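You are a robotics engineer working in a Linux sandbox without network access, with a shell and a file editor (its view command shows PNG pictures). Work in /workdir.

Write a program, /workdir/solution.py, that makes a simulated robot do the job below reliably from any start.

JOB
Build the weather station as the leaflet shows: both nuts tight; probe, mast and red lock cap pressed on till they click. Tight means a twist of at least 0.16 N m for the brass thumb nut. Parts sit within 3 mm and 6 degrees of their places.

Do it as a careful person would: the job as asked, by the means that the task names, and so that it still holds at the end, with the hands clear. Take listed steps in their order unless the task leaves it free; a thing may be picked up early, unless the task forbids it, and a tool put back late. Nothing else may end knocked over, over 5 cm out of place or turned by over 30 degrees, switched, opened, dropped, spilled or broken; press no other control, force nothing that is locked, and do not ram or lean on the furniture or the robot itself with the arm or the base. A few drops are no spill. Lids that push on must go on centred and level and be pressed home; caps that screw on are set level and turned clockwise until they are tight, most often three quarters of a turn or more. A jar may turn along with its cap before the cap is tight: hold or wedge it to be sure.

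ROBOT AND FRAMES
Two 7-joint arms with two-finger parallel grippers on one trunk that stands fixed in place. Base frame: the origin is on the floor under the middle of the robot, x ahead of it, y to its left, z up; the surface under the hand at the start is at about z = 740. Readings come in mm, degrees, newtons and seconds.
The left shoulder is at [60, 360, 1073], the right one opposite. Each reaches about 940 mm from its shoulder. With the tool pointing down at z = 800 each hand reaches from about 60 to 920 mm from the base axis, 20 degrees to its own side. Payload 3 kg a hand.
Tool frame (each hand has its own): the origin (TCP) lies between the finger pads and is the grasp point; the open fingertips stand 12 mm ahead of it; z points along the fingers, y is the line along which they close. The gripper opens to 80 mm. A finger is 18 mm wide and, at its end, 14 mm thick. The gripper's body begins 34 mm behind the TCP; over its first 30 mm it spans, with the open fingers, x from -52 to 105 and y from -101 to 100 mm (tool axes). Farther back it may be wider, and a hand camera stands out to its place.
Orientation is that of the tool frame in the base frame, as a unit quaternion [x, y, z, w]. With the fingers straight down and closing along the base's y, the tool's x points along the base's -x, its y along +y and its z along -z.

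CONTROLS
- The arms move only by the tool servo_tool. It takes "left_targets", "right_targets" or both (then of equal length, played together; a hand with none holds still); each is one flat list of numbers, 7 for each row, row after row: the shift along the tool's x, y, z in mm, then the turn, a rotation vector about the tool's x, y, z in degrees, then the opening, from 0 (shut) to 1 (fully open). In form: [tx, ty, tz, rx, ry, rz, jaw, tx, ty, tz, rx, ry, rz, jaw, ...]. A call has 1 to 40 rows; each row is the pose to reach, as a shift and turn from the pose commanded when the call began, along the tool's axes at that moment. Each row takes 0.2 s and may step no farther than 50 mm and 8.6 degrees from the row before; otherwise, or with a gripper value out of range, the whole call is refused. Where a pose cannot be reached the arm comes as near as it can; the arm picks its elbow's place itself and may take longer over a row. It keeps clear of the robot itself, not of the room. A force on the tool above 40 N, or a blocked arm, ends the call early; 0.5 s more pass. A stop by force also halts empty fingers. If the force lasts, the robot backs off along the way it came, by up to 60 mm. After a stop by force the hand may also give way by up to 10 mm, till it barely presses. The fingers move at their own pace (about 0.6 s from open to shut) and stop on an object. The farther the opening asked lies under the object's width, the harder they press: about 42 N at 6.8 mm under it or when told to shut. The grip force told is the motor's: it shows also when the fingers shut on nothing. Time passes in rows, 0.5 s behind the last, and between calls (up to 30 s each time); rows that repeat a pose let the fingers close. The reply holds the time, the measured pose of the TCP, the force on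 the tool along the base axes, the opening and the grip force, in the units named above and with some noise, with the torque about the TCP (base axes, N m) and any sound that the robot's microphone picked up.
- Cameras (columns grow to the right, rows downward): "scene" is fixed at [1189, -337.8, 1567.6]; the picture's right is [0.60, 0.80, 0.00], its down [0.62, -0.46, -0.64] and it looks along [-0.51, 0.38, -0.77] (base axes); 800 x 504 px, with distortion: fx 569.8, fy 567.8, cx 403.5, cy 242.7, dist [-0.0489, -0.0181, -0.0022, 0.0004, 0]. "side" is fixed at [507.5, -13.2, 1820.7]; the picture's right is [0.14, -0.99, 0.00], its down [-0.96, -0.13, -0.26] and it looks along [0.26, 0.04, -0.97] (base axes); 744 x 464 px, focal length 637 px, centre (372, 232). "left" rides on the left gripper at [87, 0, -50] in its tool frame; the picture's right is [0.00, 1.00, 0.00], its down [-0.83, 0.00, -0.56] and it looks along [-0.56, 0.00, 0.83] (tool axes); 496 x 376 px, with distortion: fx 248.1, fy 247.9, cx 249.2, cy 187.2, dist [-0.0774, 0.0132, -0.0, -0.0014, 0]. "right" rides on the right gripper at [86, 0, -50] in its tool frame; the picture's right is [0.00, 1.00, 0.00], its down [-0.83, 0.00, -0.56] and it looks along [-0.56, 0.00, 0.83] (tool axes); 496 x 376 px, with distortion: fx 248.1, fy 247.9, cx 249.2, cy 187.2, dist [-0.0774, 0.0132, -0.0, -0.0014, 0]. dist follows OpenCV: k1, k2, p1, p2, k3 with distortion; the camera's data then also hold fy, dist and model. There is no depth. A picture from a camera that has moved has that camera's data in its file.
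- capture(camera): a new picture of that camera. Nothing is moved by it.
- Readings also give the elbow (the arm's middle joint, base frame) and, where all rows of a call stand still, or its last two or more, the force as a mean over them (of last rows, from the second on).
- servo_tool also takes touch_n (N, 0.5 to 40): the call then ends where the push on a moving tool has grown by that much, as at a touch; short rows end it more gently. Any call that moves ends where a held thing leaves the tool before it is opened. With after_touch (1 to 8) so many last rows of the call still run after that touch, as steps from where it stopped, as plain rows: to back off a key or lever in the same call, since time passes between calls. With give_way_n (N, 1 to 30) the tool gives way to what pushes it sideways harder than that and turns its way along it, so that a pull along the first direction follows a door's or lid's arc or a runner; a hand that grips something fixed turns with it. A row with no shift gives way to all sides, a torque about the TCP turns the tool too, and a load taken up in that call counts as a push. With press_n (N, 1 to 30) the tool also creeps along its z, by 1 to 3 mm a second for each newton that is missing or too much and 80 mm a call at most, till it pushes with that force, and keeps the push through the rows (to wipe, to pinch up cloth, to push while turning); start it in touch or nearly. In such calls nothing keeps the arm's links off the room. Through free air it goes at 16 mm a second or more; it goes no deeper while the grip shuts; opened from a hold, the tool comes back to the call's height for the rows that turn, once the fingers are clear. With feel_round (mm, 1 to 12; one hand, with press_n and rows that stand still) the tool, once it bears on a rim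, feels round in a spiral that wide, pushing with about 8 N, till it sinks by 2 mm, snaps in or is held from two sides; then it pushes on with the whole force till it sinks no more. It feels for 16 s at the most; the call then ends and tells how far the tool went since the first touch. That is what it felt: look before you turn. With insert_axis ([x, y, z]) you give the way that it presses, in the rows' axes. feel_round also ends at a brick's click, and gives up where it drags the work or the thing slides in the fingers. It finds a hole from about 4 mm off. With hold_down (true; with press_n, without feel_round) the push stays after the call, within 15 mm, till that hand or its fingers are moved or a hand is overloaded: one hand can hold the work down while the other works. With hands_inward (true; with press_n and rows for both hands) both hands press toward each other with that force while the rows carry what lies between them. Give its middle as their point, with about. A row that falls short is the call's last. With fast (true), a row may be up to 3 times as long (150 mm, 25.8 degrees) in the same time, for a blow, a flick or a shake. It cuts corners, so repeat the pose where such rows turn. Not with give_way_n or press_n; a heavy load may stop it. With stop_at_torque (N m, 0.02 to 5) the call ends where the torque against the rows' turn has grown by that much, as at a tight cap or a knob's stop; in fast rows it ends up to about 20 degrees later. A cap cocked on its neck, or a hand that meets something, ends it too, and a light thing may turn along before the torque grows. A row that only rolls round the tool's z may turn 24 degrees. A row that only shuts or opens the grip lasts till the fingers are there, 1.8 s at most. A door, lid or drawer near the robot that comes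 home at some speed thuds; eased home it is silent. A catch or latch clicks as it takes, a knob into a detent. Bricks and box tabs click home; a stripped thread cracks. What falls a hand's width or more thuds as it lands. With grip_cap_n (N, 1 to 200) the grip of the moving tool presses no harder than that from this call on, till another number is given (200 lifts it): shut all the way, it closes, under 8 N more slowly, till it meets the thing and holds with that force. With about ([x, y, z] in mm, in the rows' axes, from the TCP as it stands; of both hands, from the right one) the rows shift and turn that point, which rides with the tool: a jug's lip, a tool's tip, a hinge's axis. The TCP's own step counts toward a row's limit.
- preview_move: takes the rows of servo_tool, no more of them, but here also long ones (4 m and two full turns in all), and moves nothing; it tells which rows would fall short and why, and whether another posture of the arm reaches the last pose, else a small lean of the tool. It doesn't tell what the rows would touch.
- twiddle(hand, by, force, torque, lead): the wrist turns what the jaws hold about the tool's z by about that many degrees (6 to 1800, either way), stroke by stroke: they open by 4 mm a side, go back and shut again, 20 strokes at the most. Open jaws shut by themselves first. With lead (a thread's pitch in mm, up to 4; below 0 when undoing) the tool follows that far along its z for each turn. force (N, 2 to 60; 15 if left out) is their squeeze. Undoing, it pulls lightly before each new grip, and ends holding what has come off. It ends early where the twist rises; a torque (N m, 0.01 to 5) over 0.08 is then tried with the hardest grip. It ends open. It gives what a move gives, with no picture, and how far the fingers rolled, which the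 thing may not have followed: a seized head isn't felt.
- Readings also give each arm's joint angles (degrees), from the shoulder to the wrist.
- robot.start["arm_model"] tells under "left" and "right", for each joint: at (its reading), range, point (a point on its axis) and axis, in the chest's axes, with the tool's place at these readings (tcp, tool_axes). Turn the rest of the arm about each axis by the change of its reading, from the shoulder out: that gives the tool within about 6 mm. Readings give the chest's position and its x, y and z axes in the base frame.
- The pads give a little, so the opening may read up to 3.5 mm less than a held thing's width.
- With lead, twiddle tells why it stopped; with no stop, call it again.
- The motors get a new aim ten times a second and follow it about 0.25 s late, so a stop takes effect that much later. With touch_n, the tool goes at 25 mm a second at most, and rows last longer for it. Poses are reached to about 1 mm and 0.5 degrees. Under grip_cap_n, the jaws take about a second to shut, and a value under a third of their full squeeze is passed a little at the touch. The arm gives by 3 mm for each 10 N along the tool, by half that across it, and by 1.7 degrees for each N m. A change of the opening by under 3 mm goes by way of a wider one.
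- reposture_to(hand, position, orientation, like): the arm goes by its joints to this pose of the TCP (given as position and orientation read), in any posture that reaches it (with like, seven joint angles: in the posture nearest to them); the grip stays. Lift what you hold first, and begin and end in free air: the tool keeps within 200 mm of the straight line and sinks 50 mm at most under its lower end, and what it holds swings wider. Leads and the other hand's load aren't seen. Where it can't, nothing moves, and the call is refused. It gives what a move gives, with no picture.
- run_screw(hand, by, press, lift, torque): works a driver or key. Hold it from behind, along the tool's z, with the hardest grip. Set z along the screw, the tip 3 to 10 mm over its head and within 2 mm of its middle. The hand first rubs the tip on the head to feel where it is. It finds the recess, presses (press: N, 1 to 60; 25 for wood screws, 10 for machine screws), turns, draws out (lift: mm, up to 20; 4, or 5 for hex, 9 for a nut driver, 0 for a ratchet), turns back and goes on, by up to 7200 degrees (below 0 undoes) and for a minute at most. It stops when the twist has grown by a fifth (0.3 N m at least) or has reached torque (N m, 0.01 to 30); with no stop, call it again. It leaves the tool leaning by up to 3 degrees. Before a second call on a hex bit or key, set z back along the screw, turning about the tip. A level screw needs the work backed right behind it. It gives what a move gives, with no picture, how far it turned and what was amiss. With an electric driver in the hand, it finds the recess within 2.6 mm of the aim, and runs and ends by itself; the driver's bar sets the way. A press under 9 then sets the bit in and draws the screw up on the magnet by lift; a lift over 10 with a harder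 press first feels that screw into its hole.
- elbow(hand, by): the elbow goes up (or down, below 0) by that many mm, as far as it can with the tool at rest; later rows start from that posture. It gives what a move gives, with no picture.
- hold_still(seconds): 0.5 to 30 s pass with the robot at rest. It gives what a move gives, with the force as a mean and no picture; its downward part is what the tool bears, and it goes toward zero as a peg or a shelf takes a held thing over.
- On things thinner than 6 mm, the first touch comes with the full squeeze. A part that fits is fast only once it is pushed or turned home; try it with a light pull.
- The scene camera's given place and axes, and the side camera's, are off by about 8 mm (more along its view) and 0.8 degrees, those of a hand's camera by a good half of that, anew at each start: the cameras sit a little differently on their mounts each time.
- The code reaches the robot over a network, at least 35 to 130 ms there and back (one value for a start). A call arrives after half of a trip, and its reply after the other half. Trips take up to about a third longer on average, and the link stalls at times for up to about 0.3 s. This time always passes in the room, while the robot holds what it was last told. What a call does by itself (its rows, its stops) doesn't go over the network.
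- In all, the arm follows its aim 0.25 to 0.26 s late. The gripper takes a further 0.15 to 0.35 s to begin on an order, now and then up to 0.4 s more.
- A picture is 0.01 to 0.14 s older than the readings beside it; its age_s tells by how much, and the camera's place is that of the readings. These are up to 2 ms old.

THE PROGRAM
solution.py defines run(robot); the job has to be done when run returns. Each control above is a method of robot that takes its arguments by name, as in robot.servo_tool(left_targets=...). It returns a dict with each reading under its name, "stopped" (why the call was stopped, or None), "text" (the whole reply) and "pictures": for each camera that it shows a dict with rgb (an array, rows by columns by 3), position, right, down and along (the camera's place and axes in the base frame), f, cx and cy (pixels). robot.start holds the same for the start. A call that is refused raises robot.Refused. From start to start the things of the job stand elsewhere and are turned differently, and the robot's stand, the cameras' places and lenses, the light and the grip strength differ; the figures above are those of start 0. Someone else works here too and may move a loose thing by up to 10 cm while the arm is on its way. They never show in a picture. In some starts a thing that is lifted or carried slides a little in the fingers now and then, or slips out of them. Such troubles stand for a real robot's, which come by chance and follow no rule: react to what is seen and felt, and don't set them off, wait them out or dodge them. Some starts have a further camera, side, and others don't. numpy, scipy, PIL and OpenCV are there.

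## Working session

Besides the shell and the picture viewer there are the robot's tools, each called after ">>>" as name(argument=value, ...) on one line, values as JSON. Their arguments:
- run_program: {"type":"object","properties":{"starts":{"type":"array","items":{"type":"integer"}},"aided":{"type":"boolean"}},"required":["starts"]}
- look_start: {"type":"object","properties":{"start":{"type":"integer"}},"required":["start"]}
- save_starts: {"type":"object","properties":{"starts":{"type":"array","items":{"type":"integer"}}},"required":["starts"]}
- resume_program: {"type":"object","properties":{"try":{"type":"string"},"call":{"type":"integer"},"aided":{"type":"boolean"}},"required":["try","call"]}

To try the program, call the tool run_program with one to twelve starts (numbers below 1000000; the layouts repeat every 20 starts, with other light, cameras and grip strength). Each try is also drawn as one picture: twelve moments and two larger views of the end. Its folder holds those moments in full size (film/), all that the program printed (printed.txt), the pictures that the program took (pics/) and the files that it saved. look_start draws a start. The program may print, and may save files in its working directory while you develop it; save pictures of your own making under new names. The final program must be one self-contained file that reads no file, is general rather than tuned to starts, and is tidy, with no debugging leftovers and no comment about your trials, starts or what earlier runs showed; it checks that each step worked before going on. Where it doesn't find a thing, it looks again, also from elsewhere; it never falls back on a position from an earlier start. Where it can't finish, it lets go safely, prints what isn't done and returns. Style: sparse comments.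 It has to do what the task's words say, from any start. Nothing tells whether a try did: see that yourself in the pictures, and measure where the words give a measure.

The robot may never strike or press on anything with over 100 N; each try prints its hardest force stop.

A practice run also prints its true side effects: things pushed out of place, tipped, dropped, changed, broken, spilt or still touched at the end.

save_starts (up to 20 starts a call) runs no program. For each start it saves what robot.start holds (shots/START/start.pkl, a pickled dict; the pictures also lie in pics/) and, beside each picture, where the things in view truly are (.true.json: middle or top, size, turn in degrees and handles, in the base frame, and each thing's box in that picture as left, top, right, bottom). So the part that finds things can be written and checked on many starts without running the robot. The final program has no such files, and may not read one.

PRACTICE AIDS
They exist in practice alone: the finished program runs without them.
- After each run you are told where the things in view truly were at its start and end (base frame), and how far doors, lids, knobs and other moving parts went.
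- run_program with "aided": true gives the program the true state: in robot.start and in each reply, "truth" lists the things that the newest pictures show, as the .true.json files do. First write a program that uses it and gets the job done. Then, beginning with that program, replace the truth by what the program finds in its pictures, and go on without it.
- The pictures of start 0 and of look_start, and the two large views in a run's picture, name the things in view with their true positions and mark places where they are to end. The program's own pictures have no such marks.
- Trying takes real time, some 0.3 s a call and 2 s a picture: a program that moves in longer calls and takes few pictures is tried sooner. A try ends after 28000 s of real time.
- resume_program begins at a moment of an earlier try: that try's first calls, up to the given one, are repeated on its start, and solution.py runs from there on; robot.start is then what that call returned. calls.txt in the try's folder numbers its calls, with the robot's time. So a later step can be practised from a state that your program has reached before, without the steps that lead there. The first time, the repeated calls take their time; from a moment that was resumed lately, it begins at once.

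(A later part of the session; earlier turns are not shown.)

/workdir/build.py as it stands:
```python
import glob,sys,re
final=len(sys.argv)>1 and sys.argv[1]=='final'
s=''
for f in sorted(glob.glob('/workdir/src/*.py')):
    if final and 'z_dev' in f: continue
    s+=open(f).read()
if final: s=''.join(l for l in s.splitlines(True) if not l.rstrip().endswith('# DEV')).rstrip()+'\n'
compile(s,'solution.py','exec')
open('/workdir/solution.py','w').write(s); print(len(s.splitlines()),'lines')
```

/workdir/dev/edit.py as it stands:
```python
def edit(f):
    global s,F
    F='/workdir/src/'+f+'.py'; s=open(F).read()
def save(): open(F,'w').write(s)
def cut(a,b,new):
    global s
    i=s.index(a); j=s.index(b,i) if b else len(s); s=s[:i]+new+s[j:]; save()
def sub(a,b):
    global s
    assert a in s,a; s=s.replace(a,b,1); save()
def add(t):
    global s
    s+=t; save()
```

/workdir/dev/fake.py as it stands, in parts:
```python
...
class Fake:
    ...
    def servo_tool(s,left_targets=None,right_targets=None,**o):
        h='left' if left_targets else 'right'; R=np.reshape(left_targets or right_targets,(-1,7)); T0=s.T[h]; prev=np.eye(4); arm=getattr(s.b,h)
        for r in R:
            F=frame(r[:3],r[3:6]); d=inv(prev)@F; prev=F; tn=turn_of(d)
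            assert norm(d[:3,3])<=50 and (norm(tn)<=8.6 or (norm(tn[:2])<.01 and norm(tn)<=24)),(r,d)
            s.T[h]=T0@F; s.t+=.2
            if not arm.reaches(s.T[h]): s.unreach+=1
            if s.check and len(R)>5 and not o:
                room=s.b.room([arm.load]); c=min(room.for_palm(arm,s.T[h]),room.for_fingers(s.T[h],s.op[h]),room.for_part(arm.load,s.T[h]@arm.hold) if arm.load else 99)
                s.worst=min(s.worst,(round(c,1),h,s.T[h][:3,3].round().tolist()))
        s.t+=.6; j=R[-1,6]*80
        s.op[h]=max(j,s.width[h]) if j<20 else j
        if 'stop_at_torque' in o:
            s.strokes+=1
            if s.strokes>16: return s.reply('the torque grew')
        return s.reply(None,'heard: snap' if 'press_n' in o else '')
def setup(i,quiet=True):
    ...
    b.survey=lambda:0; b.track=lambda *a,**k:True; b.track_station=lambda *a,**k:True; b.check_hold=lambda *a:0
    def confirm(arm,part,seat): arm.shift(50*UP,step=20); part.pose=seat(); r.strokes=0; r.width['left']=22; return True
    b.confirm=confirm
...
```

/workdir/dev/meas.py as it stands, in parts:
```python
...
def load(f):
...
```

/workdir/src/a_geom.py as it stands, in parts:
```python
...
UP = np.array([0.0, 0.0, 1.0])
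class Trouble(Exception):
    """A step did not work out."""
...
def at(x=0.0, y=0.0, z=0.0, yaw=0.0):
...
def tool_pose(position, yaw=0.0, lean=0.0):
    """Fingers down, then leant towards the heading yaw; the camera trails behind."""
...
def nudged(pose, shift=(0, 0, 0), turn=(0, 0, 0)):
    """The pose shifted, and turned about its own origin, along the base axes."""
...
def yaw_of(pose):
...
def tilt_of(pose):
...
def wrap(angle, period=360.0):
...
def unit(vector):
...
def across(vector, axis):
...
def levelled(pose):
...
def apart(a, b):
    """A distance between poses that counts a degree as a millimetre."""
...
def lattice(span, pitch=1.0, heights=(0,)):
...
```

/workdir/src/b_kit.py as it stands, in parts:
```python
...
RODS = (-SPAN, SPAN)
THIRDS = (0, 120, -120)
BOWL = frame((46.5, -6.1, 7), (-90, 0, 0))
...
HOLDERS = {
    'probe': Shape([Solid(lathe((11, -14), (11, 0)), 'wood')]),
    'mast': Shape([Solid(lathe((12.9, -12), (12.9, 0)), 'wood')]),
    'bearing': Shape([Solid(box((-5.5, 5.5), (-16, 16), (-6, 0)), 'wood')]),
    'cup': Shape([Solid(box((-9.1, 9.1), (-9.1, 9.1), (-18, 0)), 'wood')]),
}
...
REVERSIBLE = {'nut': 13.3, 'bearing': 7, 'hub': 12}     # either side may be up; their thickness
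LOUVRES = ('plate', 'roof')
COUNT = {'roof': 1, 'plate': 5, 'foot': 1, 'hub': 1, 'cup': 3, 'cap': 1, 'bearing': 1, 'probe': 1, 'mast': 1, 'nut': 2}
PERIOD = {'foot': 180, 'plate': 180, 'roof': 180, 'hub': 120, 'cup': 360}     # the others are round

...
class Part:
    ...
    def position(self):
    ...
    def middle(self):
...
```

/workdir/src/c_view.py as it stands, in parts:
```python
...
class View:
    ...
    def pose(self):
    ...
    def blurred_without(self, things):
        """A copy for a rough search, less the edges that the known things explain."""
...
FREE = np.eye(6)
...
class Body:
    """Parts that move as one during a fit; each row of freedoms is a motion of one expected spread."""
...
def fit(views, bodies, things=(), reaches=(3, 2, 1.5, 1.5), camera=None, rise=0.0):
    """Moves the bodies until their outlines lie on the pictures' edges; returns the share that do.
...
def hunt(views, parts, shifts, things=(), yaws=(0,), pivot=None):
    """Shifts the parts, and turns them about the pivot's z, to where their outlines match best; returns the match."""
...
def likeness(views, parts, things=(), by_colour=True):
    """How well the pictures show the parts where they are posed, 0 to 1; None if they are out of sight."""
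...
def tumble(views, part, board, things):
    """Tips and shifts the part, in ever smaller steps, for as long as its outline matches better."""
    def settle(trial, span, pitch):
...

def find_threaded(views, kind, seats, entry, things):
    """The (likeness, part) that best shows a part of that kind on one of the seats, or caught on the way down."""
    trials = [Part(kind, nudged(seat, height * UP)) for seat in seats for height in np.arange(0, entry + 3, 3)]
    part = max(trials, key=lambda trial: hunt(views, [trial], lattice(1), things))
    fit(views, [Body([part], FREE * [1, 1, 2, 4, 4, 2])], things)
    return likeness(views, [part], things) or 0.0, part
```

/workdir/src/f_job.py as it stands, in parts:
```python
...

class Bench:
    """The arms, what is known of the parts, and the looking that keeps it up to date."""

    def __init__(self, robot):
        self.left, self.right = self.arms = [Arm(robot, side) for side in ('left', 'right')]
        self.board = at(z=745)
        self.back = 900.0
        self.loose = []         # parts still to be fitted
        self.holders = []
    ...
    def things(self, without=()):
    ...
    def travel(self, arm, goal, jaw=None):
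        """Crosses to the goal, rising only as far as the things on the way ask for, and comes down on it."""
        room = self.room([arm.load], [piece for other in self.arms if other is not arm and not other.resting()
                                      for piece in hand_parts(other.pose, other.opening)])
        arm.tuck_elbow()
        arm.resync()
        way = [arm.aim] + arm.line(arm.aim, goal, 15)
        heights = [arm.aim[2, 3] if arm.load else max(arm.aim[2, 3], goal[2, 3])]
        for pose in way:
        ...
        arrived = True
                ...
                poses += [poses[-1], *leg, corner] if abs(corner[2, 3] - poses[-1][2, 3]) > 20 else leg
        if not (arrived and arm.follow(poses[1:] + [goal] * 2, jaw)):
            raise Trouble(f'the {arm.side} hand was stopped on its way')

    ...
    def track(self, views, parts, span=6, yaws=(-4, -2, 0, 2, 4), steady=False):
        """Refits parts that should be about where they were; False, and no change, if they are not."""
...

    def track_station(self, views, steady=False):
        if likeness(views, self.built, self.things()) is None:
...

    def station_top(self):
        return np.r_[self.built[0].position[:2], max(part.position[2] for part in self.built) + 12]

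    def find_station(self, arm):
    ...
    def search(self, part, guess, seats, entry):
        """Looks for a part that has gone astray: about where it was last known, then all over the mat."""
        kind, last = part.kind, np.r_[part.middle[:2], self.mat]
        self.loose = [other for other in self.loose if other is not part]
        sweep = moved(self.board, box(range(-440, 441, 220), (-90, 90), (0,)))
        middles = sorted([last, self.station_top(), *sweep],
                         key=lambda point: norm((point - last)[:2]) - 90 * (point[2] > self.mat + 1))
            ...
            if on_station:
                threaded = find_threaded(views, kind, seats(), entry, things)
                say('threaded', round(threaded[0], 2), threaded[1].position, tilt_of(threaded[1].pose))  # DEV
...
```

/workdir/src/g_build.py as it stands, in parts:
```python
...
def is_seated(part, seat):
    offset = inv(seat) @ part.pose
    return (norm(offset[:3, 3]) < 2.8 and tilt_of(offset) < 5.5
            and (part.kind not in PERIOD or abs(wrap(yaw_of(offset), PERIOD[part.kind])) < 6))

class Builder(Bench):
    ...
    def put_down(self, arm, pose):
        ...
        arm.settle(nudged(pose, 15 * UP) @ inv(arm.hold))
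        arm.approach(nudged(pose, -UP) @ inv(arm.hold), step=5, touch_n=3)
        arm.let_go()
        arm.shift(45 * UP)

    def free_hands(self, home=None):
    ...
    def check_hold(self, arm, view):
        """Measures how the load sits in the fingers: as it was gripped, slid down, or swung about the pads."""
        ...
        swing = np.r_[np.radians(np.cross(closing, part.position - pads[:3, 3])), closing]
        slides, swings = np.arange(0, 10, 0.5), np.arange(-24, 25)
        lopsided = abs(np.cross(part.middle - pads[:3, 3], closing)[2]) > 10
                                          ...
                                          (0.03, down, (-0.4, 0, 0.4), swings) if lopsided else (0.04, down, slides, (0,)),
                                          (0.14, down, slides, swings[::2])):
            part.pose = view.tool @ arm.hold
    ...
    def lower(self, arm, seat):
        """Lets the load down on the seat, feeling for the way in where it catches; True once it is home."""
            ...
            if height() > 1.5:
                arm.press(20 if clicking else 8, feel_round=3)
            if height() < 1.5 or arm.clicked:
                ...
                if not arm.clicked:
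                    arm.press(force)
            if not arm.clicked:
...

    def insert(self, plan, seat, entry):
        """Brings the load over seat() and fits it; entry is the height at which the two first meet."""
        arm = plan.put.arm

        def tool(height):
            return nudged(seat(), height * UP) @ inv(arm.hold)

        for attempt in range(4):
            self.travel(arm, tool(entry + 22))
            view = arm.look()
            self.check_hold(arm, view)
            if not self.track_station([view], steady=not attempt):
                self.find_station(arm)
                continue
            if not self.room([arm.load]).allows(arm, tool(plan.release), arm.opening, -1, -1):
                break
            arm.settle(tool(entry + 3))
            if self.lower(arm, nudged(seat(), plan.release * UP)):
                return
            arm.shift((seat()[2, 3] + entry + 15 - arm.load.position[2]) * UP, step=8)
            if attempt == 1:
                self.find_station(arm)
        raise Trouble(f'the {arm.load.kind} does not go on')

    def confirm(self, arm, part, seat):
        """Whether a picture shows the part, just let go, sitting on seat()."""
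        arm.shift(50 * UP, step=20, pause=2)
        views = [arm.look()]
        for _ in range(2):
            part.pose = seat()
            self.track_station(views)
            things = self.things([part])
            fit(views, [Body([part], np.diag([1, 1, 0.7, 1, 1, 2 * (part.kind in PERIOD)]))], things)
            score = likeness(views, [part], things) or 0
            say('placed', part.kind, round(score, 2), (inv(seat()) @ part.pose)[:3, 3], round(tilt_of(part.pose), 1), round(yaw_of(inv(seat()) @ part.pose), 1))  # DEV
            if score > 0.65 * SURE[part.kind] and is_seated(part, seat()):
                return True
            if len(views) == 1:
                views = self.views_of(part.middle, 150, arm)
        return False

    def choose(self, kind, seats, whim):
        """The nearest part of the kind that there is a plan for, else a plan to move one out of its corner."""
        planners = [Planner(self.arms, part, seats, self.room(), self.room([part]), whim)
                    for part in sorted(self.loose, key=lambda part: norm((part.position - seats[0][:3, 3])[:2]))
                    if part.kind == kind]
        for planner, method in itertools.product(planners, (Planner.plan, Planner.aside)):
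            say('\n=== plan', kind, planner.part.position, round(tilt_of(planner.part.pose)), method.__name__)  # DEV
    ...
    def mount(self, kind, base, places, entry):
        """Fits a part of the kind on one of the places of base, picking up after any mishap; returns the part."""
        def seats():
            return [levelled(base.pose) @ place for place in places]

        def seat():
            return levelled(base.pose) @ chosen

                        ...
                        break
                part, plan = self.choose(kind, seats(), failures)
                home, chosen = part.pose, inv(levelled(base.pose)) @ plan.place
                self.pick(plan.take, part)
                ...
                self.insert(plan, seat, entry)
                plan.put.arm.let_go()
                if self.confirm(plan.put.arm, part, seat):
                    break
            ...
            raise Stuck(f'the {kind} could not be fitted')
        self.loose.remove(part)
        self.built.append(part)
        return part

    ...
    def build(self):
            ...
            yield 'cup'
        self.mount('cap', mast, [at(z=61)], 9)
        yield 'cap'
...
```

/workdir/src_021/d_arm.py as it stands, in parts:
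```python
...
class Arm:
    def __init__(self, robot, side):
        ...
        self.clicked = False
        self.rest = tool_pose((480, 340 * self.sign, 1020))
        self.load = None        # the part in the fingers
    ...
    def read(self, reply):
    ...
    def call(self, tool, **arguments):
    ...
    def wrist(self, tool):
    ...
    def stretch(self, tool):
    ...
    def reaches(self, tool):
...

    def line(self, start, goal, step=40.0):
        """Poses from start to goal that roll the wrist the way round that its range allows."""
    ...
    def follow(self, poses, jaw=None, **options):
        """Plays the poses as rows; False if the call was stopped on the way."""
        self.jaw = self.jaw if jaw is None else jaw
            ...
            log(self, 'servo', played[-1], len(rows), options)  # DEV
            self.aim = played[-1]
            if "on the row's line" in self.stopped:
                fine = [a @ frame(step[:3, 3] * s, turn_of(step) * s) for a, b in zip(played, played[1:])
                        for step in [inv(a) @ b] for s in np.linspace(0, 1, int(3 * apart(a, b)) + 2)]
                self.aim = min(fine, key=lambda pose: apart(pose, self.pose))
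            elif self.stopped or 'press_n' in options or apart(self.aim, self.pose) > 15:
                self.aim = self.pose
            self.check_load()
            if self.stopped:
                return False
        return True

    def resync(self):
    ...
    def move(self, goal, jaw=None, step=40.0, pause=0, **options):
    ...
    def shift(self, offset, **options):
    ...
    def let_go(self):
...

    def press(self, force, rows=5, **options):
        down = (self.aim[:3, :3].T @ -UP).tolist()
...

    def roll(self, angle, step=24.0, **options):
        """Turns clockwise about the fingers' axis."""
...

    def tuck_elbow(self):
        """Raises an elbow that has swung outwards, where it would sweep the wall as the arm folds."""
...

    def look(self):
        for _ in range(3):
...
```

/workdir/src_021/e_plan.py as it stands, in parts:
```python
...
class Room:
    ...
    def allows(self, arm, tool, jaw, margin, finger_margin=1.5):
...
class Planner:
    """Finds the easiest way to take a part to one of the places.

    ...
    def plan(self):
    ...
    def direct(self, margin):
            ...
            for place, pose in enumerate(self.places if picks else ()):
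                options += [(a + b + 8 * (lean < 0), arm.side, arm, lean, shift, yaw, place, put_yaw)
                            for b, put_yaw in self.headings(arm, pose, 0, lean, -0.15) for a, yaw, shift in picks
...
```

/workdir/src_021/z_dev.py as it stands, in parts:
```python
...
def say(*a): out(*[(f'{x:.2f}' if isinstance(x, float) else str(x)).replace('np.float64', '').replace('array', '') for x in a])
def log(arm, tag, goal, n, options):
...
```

```bash
cd /workdir; cat > /tmp/e.py <<'E'
exec(open('/workdir/dev/edit.py').read())
edit('d_arm')
sub("tool_pose((480, 340 * self.sign, 1020))","tool_pose((590, 340 * self.sign, 1020))")
sub('''    def line(self, start, goal, step=40.0):''','''    def drawn_in(self, tool):
        inward = unit(across(self.shoulder - tool[:3, 3], UP))
        return nudged(tool, inward * 1.1 * max(self.stretch(tool) - 714, 0))

    def line(self, start, goal, step=40.0):''')
sub('''            self.aim = played[-1]
            if "on''','''            self.aim = played[-1]
            short = 'press_n' not in options and apart(self.aim, self.pose) > 15
            if "on''')
sub("elif self.stopped or 'press_n' in options or apart(self.aim, self.pose) > 15:","elif self.stopped or short or 'press_n' in options:")
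sub('''            if self.stopped:
                return False
        return True
''','''            if self.stopped or short:
                return False
        return True

    def elbow_lean(self):
        line = unit(self.wrist(self.pose) - self.shoulder)
        return abs(unit(across(self.elbow - self.shoulder, line)) @ unit(np.cross(UP, line)))

    def cross(self, poses, jaw):
        """Follows a long way in stages, raising the elbow whenever it leans over and could sweep the wall."""
        while poses:
            if self.elbow_lean() > 0.25 and self.stretch(self.pose) < 700:
                self.call('elbow', hand=self.side, by=150)
                log(self, 'elbow', self.aim, 0, {'elbow': round(self.elbow_lean(), 2)})  # DEV
            count = 3 if self.elbow_lean() > 0.3 else 8
            count += 3 * (len(poses) <= count + 3)
            if not self.follow(poses[:count], jaw):
                return False
            poses = poses[count:]
        return True
''')
sub('"""Plays the poses as rows; False if the call was stopped on the way."""','"""Plays the poses as rows; False if the hand was stopped on the way, or fell short."""')
cut("    def press(self","    def roll(",'''    def feel_in(self, force):
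        down = (self.aim[:3, :3].T @ -UP).tolist()
        self.follow([self.aim] * 5, press_n=force, insert_axis=down, feel_round=3)

    def push(self, force):
        if self.shift(-(4 + force / 3) * UP, step=1.5, touch_n=force):
            self.move(self.pose)

''')
cut("    def tuck_elbow(","    def look(","")
edit('f_job')
sub("        arm.tuck_elbow()\n","")
sub("if not (arrived and arm.follow(poses[1:] + [goal] * 2, jaw)):","if not (arrived and arm.cross([arm.drawn_in(pose) for pose in poses[1:]] + [goal] * 2, jaw)):")
cut("    def track_station(","    def station_top(",'''    def track_station(self, views, steady=False, added=()):
        parts = self.built + [part for part in added if part not in self.built]
        if likeness(views, parts, self.things()) is None:
            return True
        rotor = [part for part in parts if part.kind in ('hub', 'cup')]
        if rotor:
            balance(rotor)
        found = self.track(views, parts, steady=steady)
        span = 180 if len(rotor) > 1 else 60
        if rotor and self.track(views, rotor, 0, range(-span, span, 4), steady=True):
            fit(views, [Body(rotor, FREE * [0.5, 0.5, 0.5, 0.4 * len(rotor), 0.4 * len(rotor), 1.5])], self.things())
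            say('rotor', round(likeness(views, rotor, self.things()) or 0, 2), rotor[0].position, rotor[0].pose[:3, 2] * 57.3, round(yaw_of(rotor[0].pose) - yaw_of(parts[0].pose), 1))  # DEV
        return found

''')
sub('''class Bench:''','''def balance(rotor):
    """Poses the hub and its cups as they hang: the hub has play, and tips towards the cups until all three are in."""
    hub = rotor[0]
    pull = sum(unit(across(part.position - hub.position, UP)) for part in rotor)
    change = nudged(levelled(hub.pose), turn=4.7 * np.cross(UP, pull)) @ inv(hub.pose)
    for part in rotor:
        part.pose = change @ part.pose


class Bench:''')
E
python3 /tmp/e.py; cat dev/t20.py; grep -n "track hub\|placed cup" runs/021_start{2,1,5}/log.txt | cut -c1-150 | head -60
```

```text
exec(open('/workdir/dev/h.py').read())
import re
for run in ['021_start5','021_start15','021_start11','021_start19']:
    n0=len(glob.glob(f'/workdir/runs/{run}/state*.pkl'))
    for n in range(50,n0+1):
        v,s=state(run,n)
        rotor=[p for p in s['built'] if p.kind in('hub','cup')]
        if len(rotor)<2: continue
        things=[p for p in s['built'] if p not in rotor]+s['held']
        mast=[p for p in s['built'] if p.kind=='mast'][0]
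        if norm((v.tool[:3,3]-mast.position)[:2])>70 or (likeness([v],rotor,things) is None): continue
        hub=rotor[0]; l0=likeness([v],rotor,things)
        fit([v],[Body([p for p in s['built'] if p not in rotor],FLAT*2)],things+rotor)
        pull=limited(sum(unit((c.middle-hub.middle)*[1,1,0]) for c in rotor[1:]),1)
        if len(rotor)==4: pull*=0
        lev=at(*mast.position[:2],hub.position[2],yaw_of(hub.pose))
        for c in rotor[1:]:
            a=round(yaw_of(inv(hub.pose)@c.pose)/120)*120
            c.rel=at(yaw=a)@at(SOCKET_RADIUS,0,12)@frame(turn=(0,2,0))
        hub.pose=nudged(lev,turn=4*np.cross(UP,pull))
        for c in rotor[1:]: c.pose=hub.pose@c.rel
        l1=likeness([v],rotor,things)
        hunt([v],rotor,1,things,yaws=range(-6,7,1))
        fit([v],[Body(rotor,FREE*[1,1,1,3,3,3])],things)
        l2=likeness([v],rotor,things)
        z=hub.pose[:3,2]
        out=[]
        for c in rotor[1:]:
            b=c.pose; fit([v],[Body([c],FREE*[.2,.2,.2,2,2,2])],things+rotor); out.append(turn_of(inv(b)@c.pose).round(1))
        print(run[4:],n,len(rotor)-1,'%.2f %.2f %.2f'%(l0,l1,l2),'tilt along %.1f across %.1f'%(np.degrees(z@unit(pull)),np.degrees(z@np.cross(UP,unit(pull)))) if len(rotor)<4 else 'tilt %.1f'%tilt_of(hub.pose),(hub.position-mast.position).round(1),*out)
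runs/021_start2/log.txt:603:track hub 1 [(0.74), (0.74)] [-0.19 -0.47  0.  ] 0.07
runs/021_start2/log.txt:649:track hub 1 [(0.77), (0.77)] [ 0.12 -0.39 -0.  ] 0.01
runs/021_start2/log.txt:688:track hub 1 [(0.62), (0.63)] [-0.31  0.88  0.  ] 0.00
runs/021_start2/log.txt:700:track hub 1 [(0.5), (0.58)] [0.24 0.41 0.  ] -117.86
runs/021_start2/log.txt:701:placed cup 0.37 [-26.57  16.27   0.09] 0.40 118.10
runs/021_start2/log.txt:709:track hub 1 [(0.39), (0.39)] [ 0.22 -0.23  0.  ] 0.00
runs/021_start2/log.txt:710:placed cup 0 [ 0.95  0.72 -0.31] 0.30 -1.50
runs/021_start2/log.txt:719:track hub 1 [(0.37), (0.36)] [-0.45 -0.8   0.  ] 0.00
runs/021_start2/log.txt:739:track hub 1 [(0.18), (0.21)] [0.05 0.42 0.  ] 0.00
runs/021_start2/log.txt:758:track hub 1 [(0.14), (0.19)] [-0.22 -0.68  0.  ] 0.00
runs/021_start2/log.txt:772:track hub 1 [(0.16), (0.16)] [-0.5   0.05  0.  ] 0.00
runs/021_start2/log.txt:790:track hub 1 [0, 0] [0. 0. 0.] 0.00
runs/021_start2/log.txt:809:track hub 1 [0, 0] [0. 0. 0.] 0.00
runs/021_start2/log.txt:828:track hub 1 [0, 0] [0. 0. 0.] 0.00
runs/021_start2/log.txt:866:track hub 1 [0, 0] [0. 0. 0.] 0.00
runs/021_start1/log.txt:651:track hub 1 [(0.69), (0.69)] [-0.24  0.    0.  ] -0.10
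runs/021_start1/log.txt:690:track hub 1 [(0.41), (0.6)] [0.   1.15 0.  ] -9.98
runs/021_start1/log.txt:702:track hub 1 [(0.43), (0.6)] [0.27 0.68 0.  ] -122.45
runs/021_start1/log.txt:703:placed cup 0.04 [-27.14  16.56   0.11] 0.70 122.00
runs/021_start1/log.txt:711:track hub 1 [(0.38), (0.39)] [-0.07 -1.28  0.  ] 0.00
runs/021_start1/log.txt:712:placed cup 0 [ 1.32 -0.87 -0.05] 0.10 0.60
runs/021_start1/log.txt:721:track hub 1 [(0.35), (0.34)] [-0.08 -0.34  0.  ] 0.00
runs/021_start1/log.txt:749:track hub 1 [(-0.04), (0.03)] [-0.2   0.44  0.  ] 0.00
runs/021_start1/log.txt:761:track hub 1 [(0.62), (0.6)] [0.11 1.1  0.  ] 0.00
runs/021_start1/log.txt:762:placed cup 0.35 [ 1.04 -0.31  0.01] 1.20 -0.60
runs/021_start1/log.txt:781:track hub 2 [(0.09), (0.17)] [1.08 0.07 0.  ] -5.57
runs/021_start1/log.txt:795:track hub 2 [(0.2), (0.2)] [-0.26  0.32 -0.  ] 0.00
runs/021_start1/log.txt:796:placed cup 0.08 [ 0.28  0.41 -0.06] 0.30 -0.70
runs/021_start1/log.txt:803:track hub 2 [(0.36), (0.37)] [-0.37 -1.65 -0.  ] 0.00
runs/021_start1/log.txt:804:placed cup 0.12 [ 0.99 -2.19 -0.22] 0.20 1.20
runs/021_start1/log.txt:813:track hub 2 [(0.31), (0.32)] [-0.13 -0.37 -0.  ] 0.00
runs/021_start1/log.txt:840:track hub 2 [(-0.02), 0] [ 0.19 -0.49 -0.  ] 0.00
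runs/021_start1/log.txt:851:track hub 2 [(0.25), (0.35)] [-0.33 -0.89 -0.  ] -4.03
runs/021_start1/log.txt:852:placed cup 0.46 [ 0.86  0.49 -0.14] 2.90 -3.30
runs/021_start1/log.txt:871:track hub 3 [(0.35), (0.38)] [ 1.43 -0.18 -0.  ] 0.00
runs/021_start1/log.txt:884:track hub 3 [(0.38), (0.39)] [-0.29 -0.42 -0.  ] 0.00
runs/021_start1/log.txt:885:placed cup 0.14 [ 0.86 -0.37  0.14] 0.40 1.80
runs/021_start1/log.txt:890:track hub 3 [(0.43), (0.42)] [-0.07 -0.07  0.  ] 0.00
runs/021_start1/log.txt:891:placed cup 0.47 [ 1.48 -0.33 -0.59] 1.70 -0.80
runs/021_start1/log.txt:905:track hub 4 [(0.29), (0.3)] [-1.66  1.42  0.  ] 0.00
runs/021_start1/log.txt:945:track hub 4 [(0.25), (0.3)] [-1.48  0.94  0.  ] 0.00
runs/021_start1/log.txt:985:track hub 4 [(0.28), (0.28)] [-1.59  1.44  0.  ] 0.00
runs/021_start1/log.txt:1029:track hub 4 [(0.3), (0.39)] [ 0.01 -0.56  0.  ] -0.95
runs/021_start1/log.txt:1044:track hub 4 [(0.39), (0.4)] [-0.03 -0.07  0.  ] 0.00
runs/021_start5/log.txt:698:track hub 1 [(0.7), (0.7)] [-0.75 -0.19  0.  ] 0.03
runs/021_start5/log.txt:734:track hub 1 [(0.59), (0.59)] [-0.47  1.31  0.  ] 0.00
runs/021_start5/log.txt:764:track hub 1 [(0.55), (0.6)] [-0.1   0.67  0.  ] 0.00
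runs/021_start5/log.txt:765:placed cup 0.32 [ 1.82 -0.68 -0.14] 0.60 -1.10
runs/021_start5/log.txt:781:track hub 2 [(0.1), (0.13)] [ 0.44 -0.38  0.  ] 0.00
runs/021_start5/log.txt:793:track hub 2 [(0.27), (0.23)] [-0.89 -1.42  0.  ] 0.00
runs/021_start5/log.txt:794:placed cup 0.21 [ 0.55 -0.42 -0.04] 1.10 2.10
runs/021_start5/log.txt:811:track hub 3 [(0.17), (0.17)] [-0.65 -0.16  0.  ] 0.00
runs/021_start5/log.txt:825:track hub 3 [(0.25), (0.26)] [ 0.26 -0.23  0.  ] 0.00
runs/021_start5/log.txt:826:placed cup 0.03 [0.94 0.97 0.51] 1.10 -1.10
runs/021_start5/log.txt:830:track hub 3 [(0.37), (0.39)] [ 1.06 -0.62  0.  ] 0.00
runs/021_start5/log.txt:831:placed cup 0.01 [0.07 1.61 0.26] 0.20 -1.10
runs/021_start5/log.txt:842:track hub 3 [(0.35), (0.35)] [-0.34 -0.66  0.  ] 0.00
runs/021_start5/log.txt:871:track hub 4 [(0.33), (0.28)] [ 0.03 -0.8   0.  ] 0.00
runs/021_start5/log.txt:889:track hub 4 [(0.28), (0.33)] [ 0.56 -0.51  0.  ] 0.00
runs/021_start5/log.txt:903:track hub 4 [(0.27), (0.31)] [ 0.07 -0.18  0.  ] 0.00
```

```bash
cd /workdir; cat > /tmp/e.py <<'E'
exec(open('/workdir/dev/edit.py').read())
edit('g_build')
sub("tilt_of(offset) < 5.5","tilt_of(offset) < 7")
sub("PERIOD[part.kind])) < 6))","PERIOD[part.kind])) < 7))")
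sub('''step=5, touch_n=3)
        arm.let_go()''','''step=5, touch_n=3)
        if arm.load.kind in HOLDERS and arm.load.position[2] > pose[2, 3] + 4:
            arm.feel_in(8)
        arm.let_go()''')
sub("slides, swings = np.arange(0, 10, 0.5), np.arange(-24, 25)","slides, swings = np.arange(0, 10, 0.5), np.arange(-60, 61)")
sub("(0.14, down, slides, swings[::2])","(0.14, down, slides, range(-24, 25, 2))")
sub("arm.press(20 if clicking else 8, feel_round=3)","arm.feel_in(20 if clicking else 8)")
sub("arm.press(force)","arm.push(force)")
cut("    def insert(self","    def confirm(",'''    def insert(self, plan, seat, entry):
        """Brings the load over seat() and fits it; entry is the height at which the two first meet."""
        arm, part = plan.put.arm, plan.put.arm.load

        def over(height):
            return nudged(levelled(seat()), height * UP)

        for attempt in range(4):
            self.travel(arm, arm.drawn_in(over(entry + 22) @ inv(arm.hold)))
            view = arm.look()
            self.check_hold(arm, view)
            if not self.track_station([view], steady=not attempt):
                self.find_station(arm)
                continue
            first, last = (over(height) @ inv(arm.hold) for height in (entry + 3, plan.release))
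            if not (arm.reaches(first) and self.room([part]).allows(arm, last, arm.opening, -1, -1)):
                break
            arm.settle(first)
            if self.lower(arm, over(plan.release)):
                return
            if not arm.shift((over(entry + 15)[2, 3] - part.position[2]) * UP, step=5, touch_n=8):
                arm.let_go()        # jammed; pulling harder would take the station apart
                arm.shift(45 * UP)
                break
            if attempt == 1:
                self.find_station(arm)
        raise Trouble(f'the {part.kind} does not go on')

    def square_rotor(self, arm):
        """Turns the rotor, by the cup just fitted, back in line with the foot."""
        rotor = [part for part in self.built if part.kind in ROTOR]
        axis, error = at(*rotor[0].position), wrap(yaw_of(arm.load.pose) - yaw_of(self.built[0].pose), 120)
        turns = [axis @ at(yaw=-error * s) @ inv(axis) for s in np.linspace(0, 1, int(abs(error) / 4) + 2)[1:]]
        room = self.room([arm.load, *rotor])
        if abs(error) > 3 and all(arm.reaches(turn @ arm.aim) and room.allows(arm, turn @ arm.aim, 20, 3) for turn in turns):
            arm.follow([turn @ arm.aim for turn in turns + turns[-1:]])
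            for part in rotor:
                part.pose = turns[-1] @ part.pose

''')
sub('''            self.track_station(views)
            things = self.things([part])''','''            self.track_station(views, added=[part])
            things = self.things([part])''')
cut("        planners = [Planner(","        for planner, method",'''        parts = sorted((part for part in self.loose if part.kind == kind),
                       key=lambda part: (tilt_of(part.pose) > 20, norm((part.position - seats[0][:3, 3])[:2])))
        planners = [Planner(self.arms, part, seats, self.room(), self.room([part]), whim) for part in parts]
''')
sub("return [levelled(base.pose) @ place for place in places]","return [base.pose @ place for place in places]")
sub("return levelled(base.pose) @ chosen","return base.pose @ chosen")
sub("self.choose(kind, seats(), failures)","self.choose(kind, [levelled(pose) for pose in seats()], failures)")
sub("inv(levelled(base.pose)) @ plan.place","levelled(inv(base.pose) @ plan.place)")
sub('''                plan.put.arm.let_go()
''','''                if kind == 'cup':
                    self.square_rotor(plan.put.arm)
                plan.put.arm.let_go()
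''')
sub('''        self.loose.remove(part)
        self.built.append(part)''','''        if kind != 'cup':
            part.pose = levelled(part.pose)
        self.loose.remove(part)
        self.built.append(part)''')
sub("self.mount('cap', mast, [at(z=61)], 9)","self.mount('cap', hub, [at(z=12.5)], 9)")
edit('f_job')
sub("part.kind in ('hub', 'cup')]","part.kind in ROTOR]")
sub("middles = sorted([last, self.station_top(), *sweep],","middles = sorted([last, self.station_top(), *sweep],")
sub("find_threaded(views, kind, seats(), entry, things)","find_threaded(views, kind, seats(), entry, self.board, things)")
sub('''        kind, last = part.kind, np.r_[part.middle[:2], self.mat]
''','''        kind, before, last = part.kind, part.pose, np.r_[part.middle[:2], self.mat]
''')
sub('''                self.loose.remove(part)
        raise''','''                self.loose.remove(part)
                part.pose = before
        raise''')
edit('b_kit')
sub("LOUVRES = ('plate', 'roof')\n","LOUVRES = ('plate', 'roof')\nROTOR = ('hub', 'cup')\n")
sub("THIRDS = (0, 120, -120)","THIRDS = (-120, 120, 0)")
edit('c_view')
cut("def find_threaded(",None,'''def find_threaded(views, kind, seats, entry, board, things):
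    """The (likeness, part) that best shows a part of that kind on one of the seats, or caught on the way down."""
    trials = [Part(kind, nudged(seat, height * UP)) for seat in seats for height in np.arange(0, entry + 3, 3)]
    level = max(trials, key=lambda trial: hunt(views, [trial], lattice(1), things))
    tipped = Part(kind, level.pose)
    tumble([view.blurred_without(things) for view in views], tipped, board, things)
    found = []
    for doubt, part in ((0, level), (0.04, tipped)):
        fit(views, [Body([part], FREE * [1, 1, 2, 4, 4, 2])], things)
        found.append(((likeness(views, [part], things) or 0.0) - doubt, part))
    return max(found, key=lambda item: item[0])
''')
edit('e_plan')
sub("options += [(a + b + 8 * (lean < 0), arm.side","options += [(a + b + 8 * (lean < 0) + 30 * place, arm.side")
sub("Finds the easiest way to take a part to one of the places.","Finds the easiest way to take a part to one of the places; the first is preferred.")
E
python3 /tmp/e.py; sed -i "s/'heard: snap' if 'press_n' in o else ''/'heard: snap' if 'press_n' in o or o.get('touch_n',0)>15 else ''/" dev/fake.py; cd dev; timeout 550 python3 -u t9.py 0 v
```

```text
   probe ['direct right lean 36 lift 0 yaw 75 90 release 0 cost 32'] sim 42 worst (np.float64(4.9), 'right', [753.0, 39.0, 850.0]) unreach 0
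   plate ['direct left lean 0 lift 0 yaw 0 0 release 54 cost 8'] sim 26 worst (np.float64(5.0), 'right', [753.0, 39.0, 855.0]) unreach 0
   plate ['direct left lean 0 lift 0 yaw 0 0 release 36 cost 7'] sim 20 worst (np.float64(18.0), 'left', [685.0, 180.0, 794.0]) unreach 0
   plate ['direct left lean 6 lift 0 yaw 0 0 release 15 cost 42'] sim 20 worst (np.float64(19.0), 'left', [814.0, 149.0, 842.0]) unreach 0
   plate ['direct left lean 0 lift 0 yaw 0 0 release 3 cost 8'] sim 21 worst (np.float64(22.0), 'left', [757.0, 39.0, 925.0]) unreach 0
   plate ['direct left lean 0 lift 0 yaw 0 0 release 0 cost 8'] sim 20 worst (np.float64(19.0), 'left', [746.0, 81.0, 898.0]) unreach 0
   roof ['direct left lean 0 lift 0 yaw 0 0 release 0 cost 19'] sim 20 worst (np.float64(18.5), 'left', [768.0, 81.0, 912.0]) unreach 0
   nut ['direct left lean 6 lift 0 yaw 45 60 release 0 cost 4'] sim 128 worst (np.float64(10.1), 'left', [668.0, 74.0, 814.0]) unreach 0
   nut ['direct right lean 6 lift 0 yaw 135 135 release 0 cost 4'] sim 136 worst (np.float64(10.6), 'right', [669.0, 3.0, 794.0]) unreach 0
   mast ['direct right lean 12 lift 4 yaw 120 135 release 0 cost 16'] sim 27 worst (np.float64(14.4), 'right', [844.0, -152.0, 850.0]) unreach 0
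   bearing ['direct right lean 6 lift 3 yaw 150 120 release 0 cost 13'] sim 20 worst (np.float64(10.2), 'right', [765.0, -87.0, 819.0]) unreach 0
   hub ['direct right lean 6 lift 0 yaw 120 120 release 0 cost 6'] sim 21 worst (np.float64(13.0), 'right', [757.0, 17.0, 974.0]) unreach 0
   cup ['direct right lean 6 lift 0 yaw 180 180 release 0 cost 20'] sim 23 worst (np.float64(17.9), 'right', [744.0, -4.0, 980.0]) unreach 0
   cup ['direct right lean 12 lift 2 yaw 0 0 release 0 cost 43'] sim 22 worst (np.float64(12.5), 'right', [771.0, 47.0, 985.0]) unreach 0
   cup ['direct right lean 6 lift 0 yaw 180 180 release 0 cost 18'] sim 22 worst (np.float64(12.5), 'right', [757.0, 20.0, 983.0]) unreach 0
   cap ['direct left lean 0 lift 2 yaw 15 45 release 0 cost 5'] sim 28 worst (np.float64(11.0), 'left', [670.0, -112.0, 833.0]) unreach 0
0 sim 600 cpu 50 drawn [-32.  -0.   0.]
```

```bash
cd /workdir; python3 build.py; cp -r src src_023; python3 -c "import ast;ast.parse(open('solution.py').read())"
```

```text
1981 lines
```

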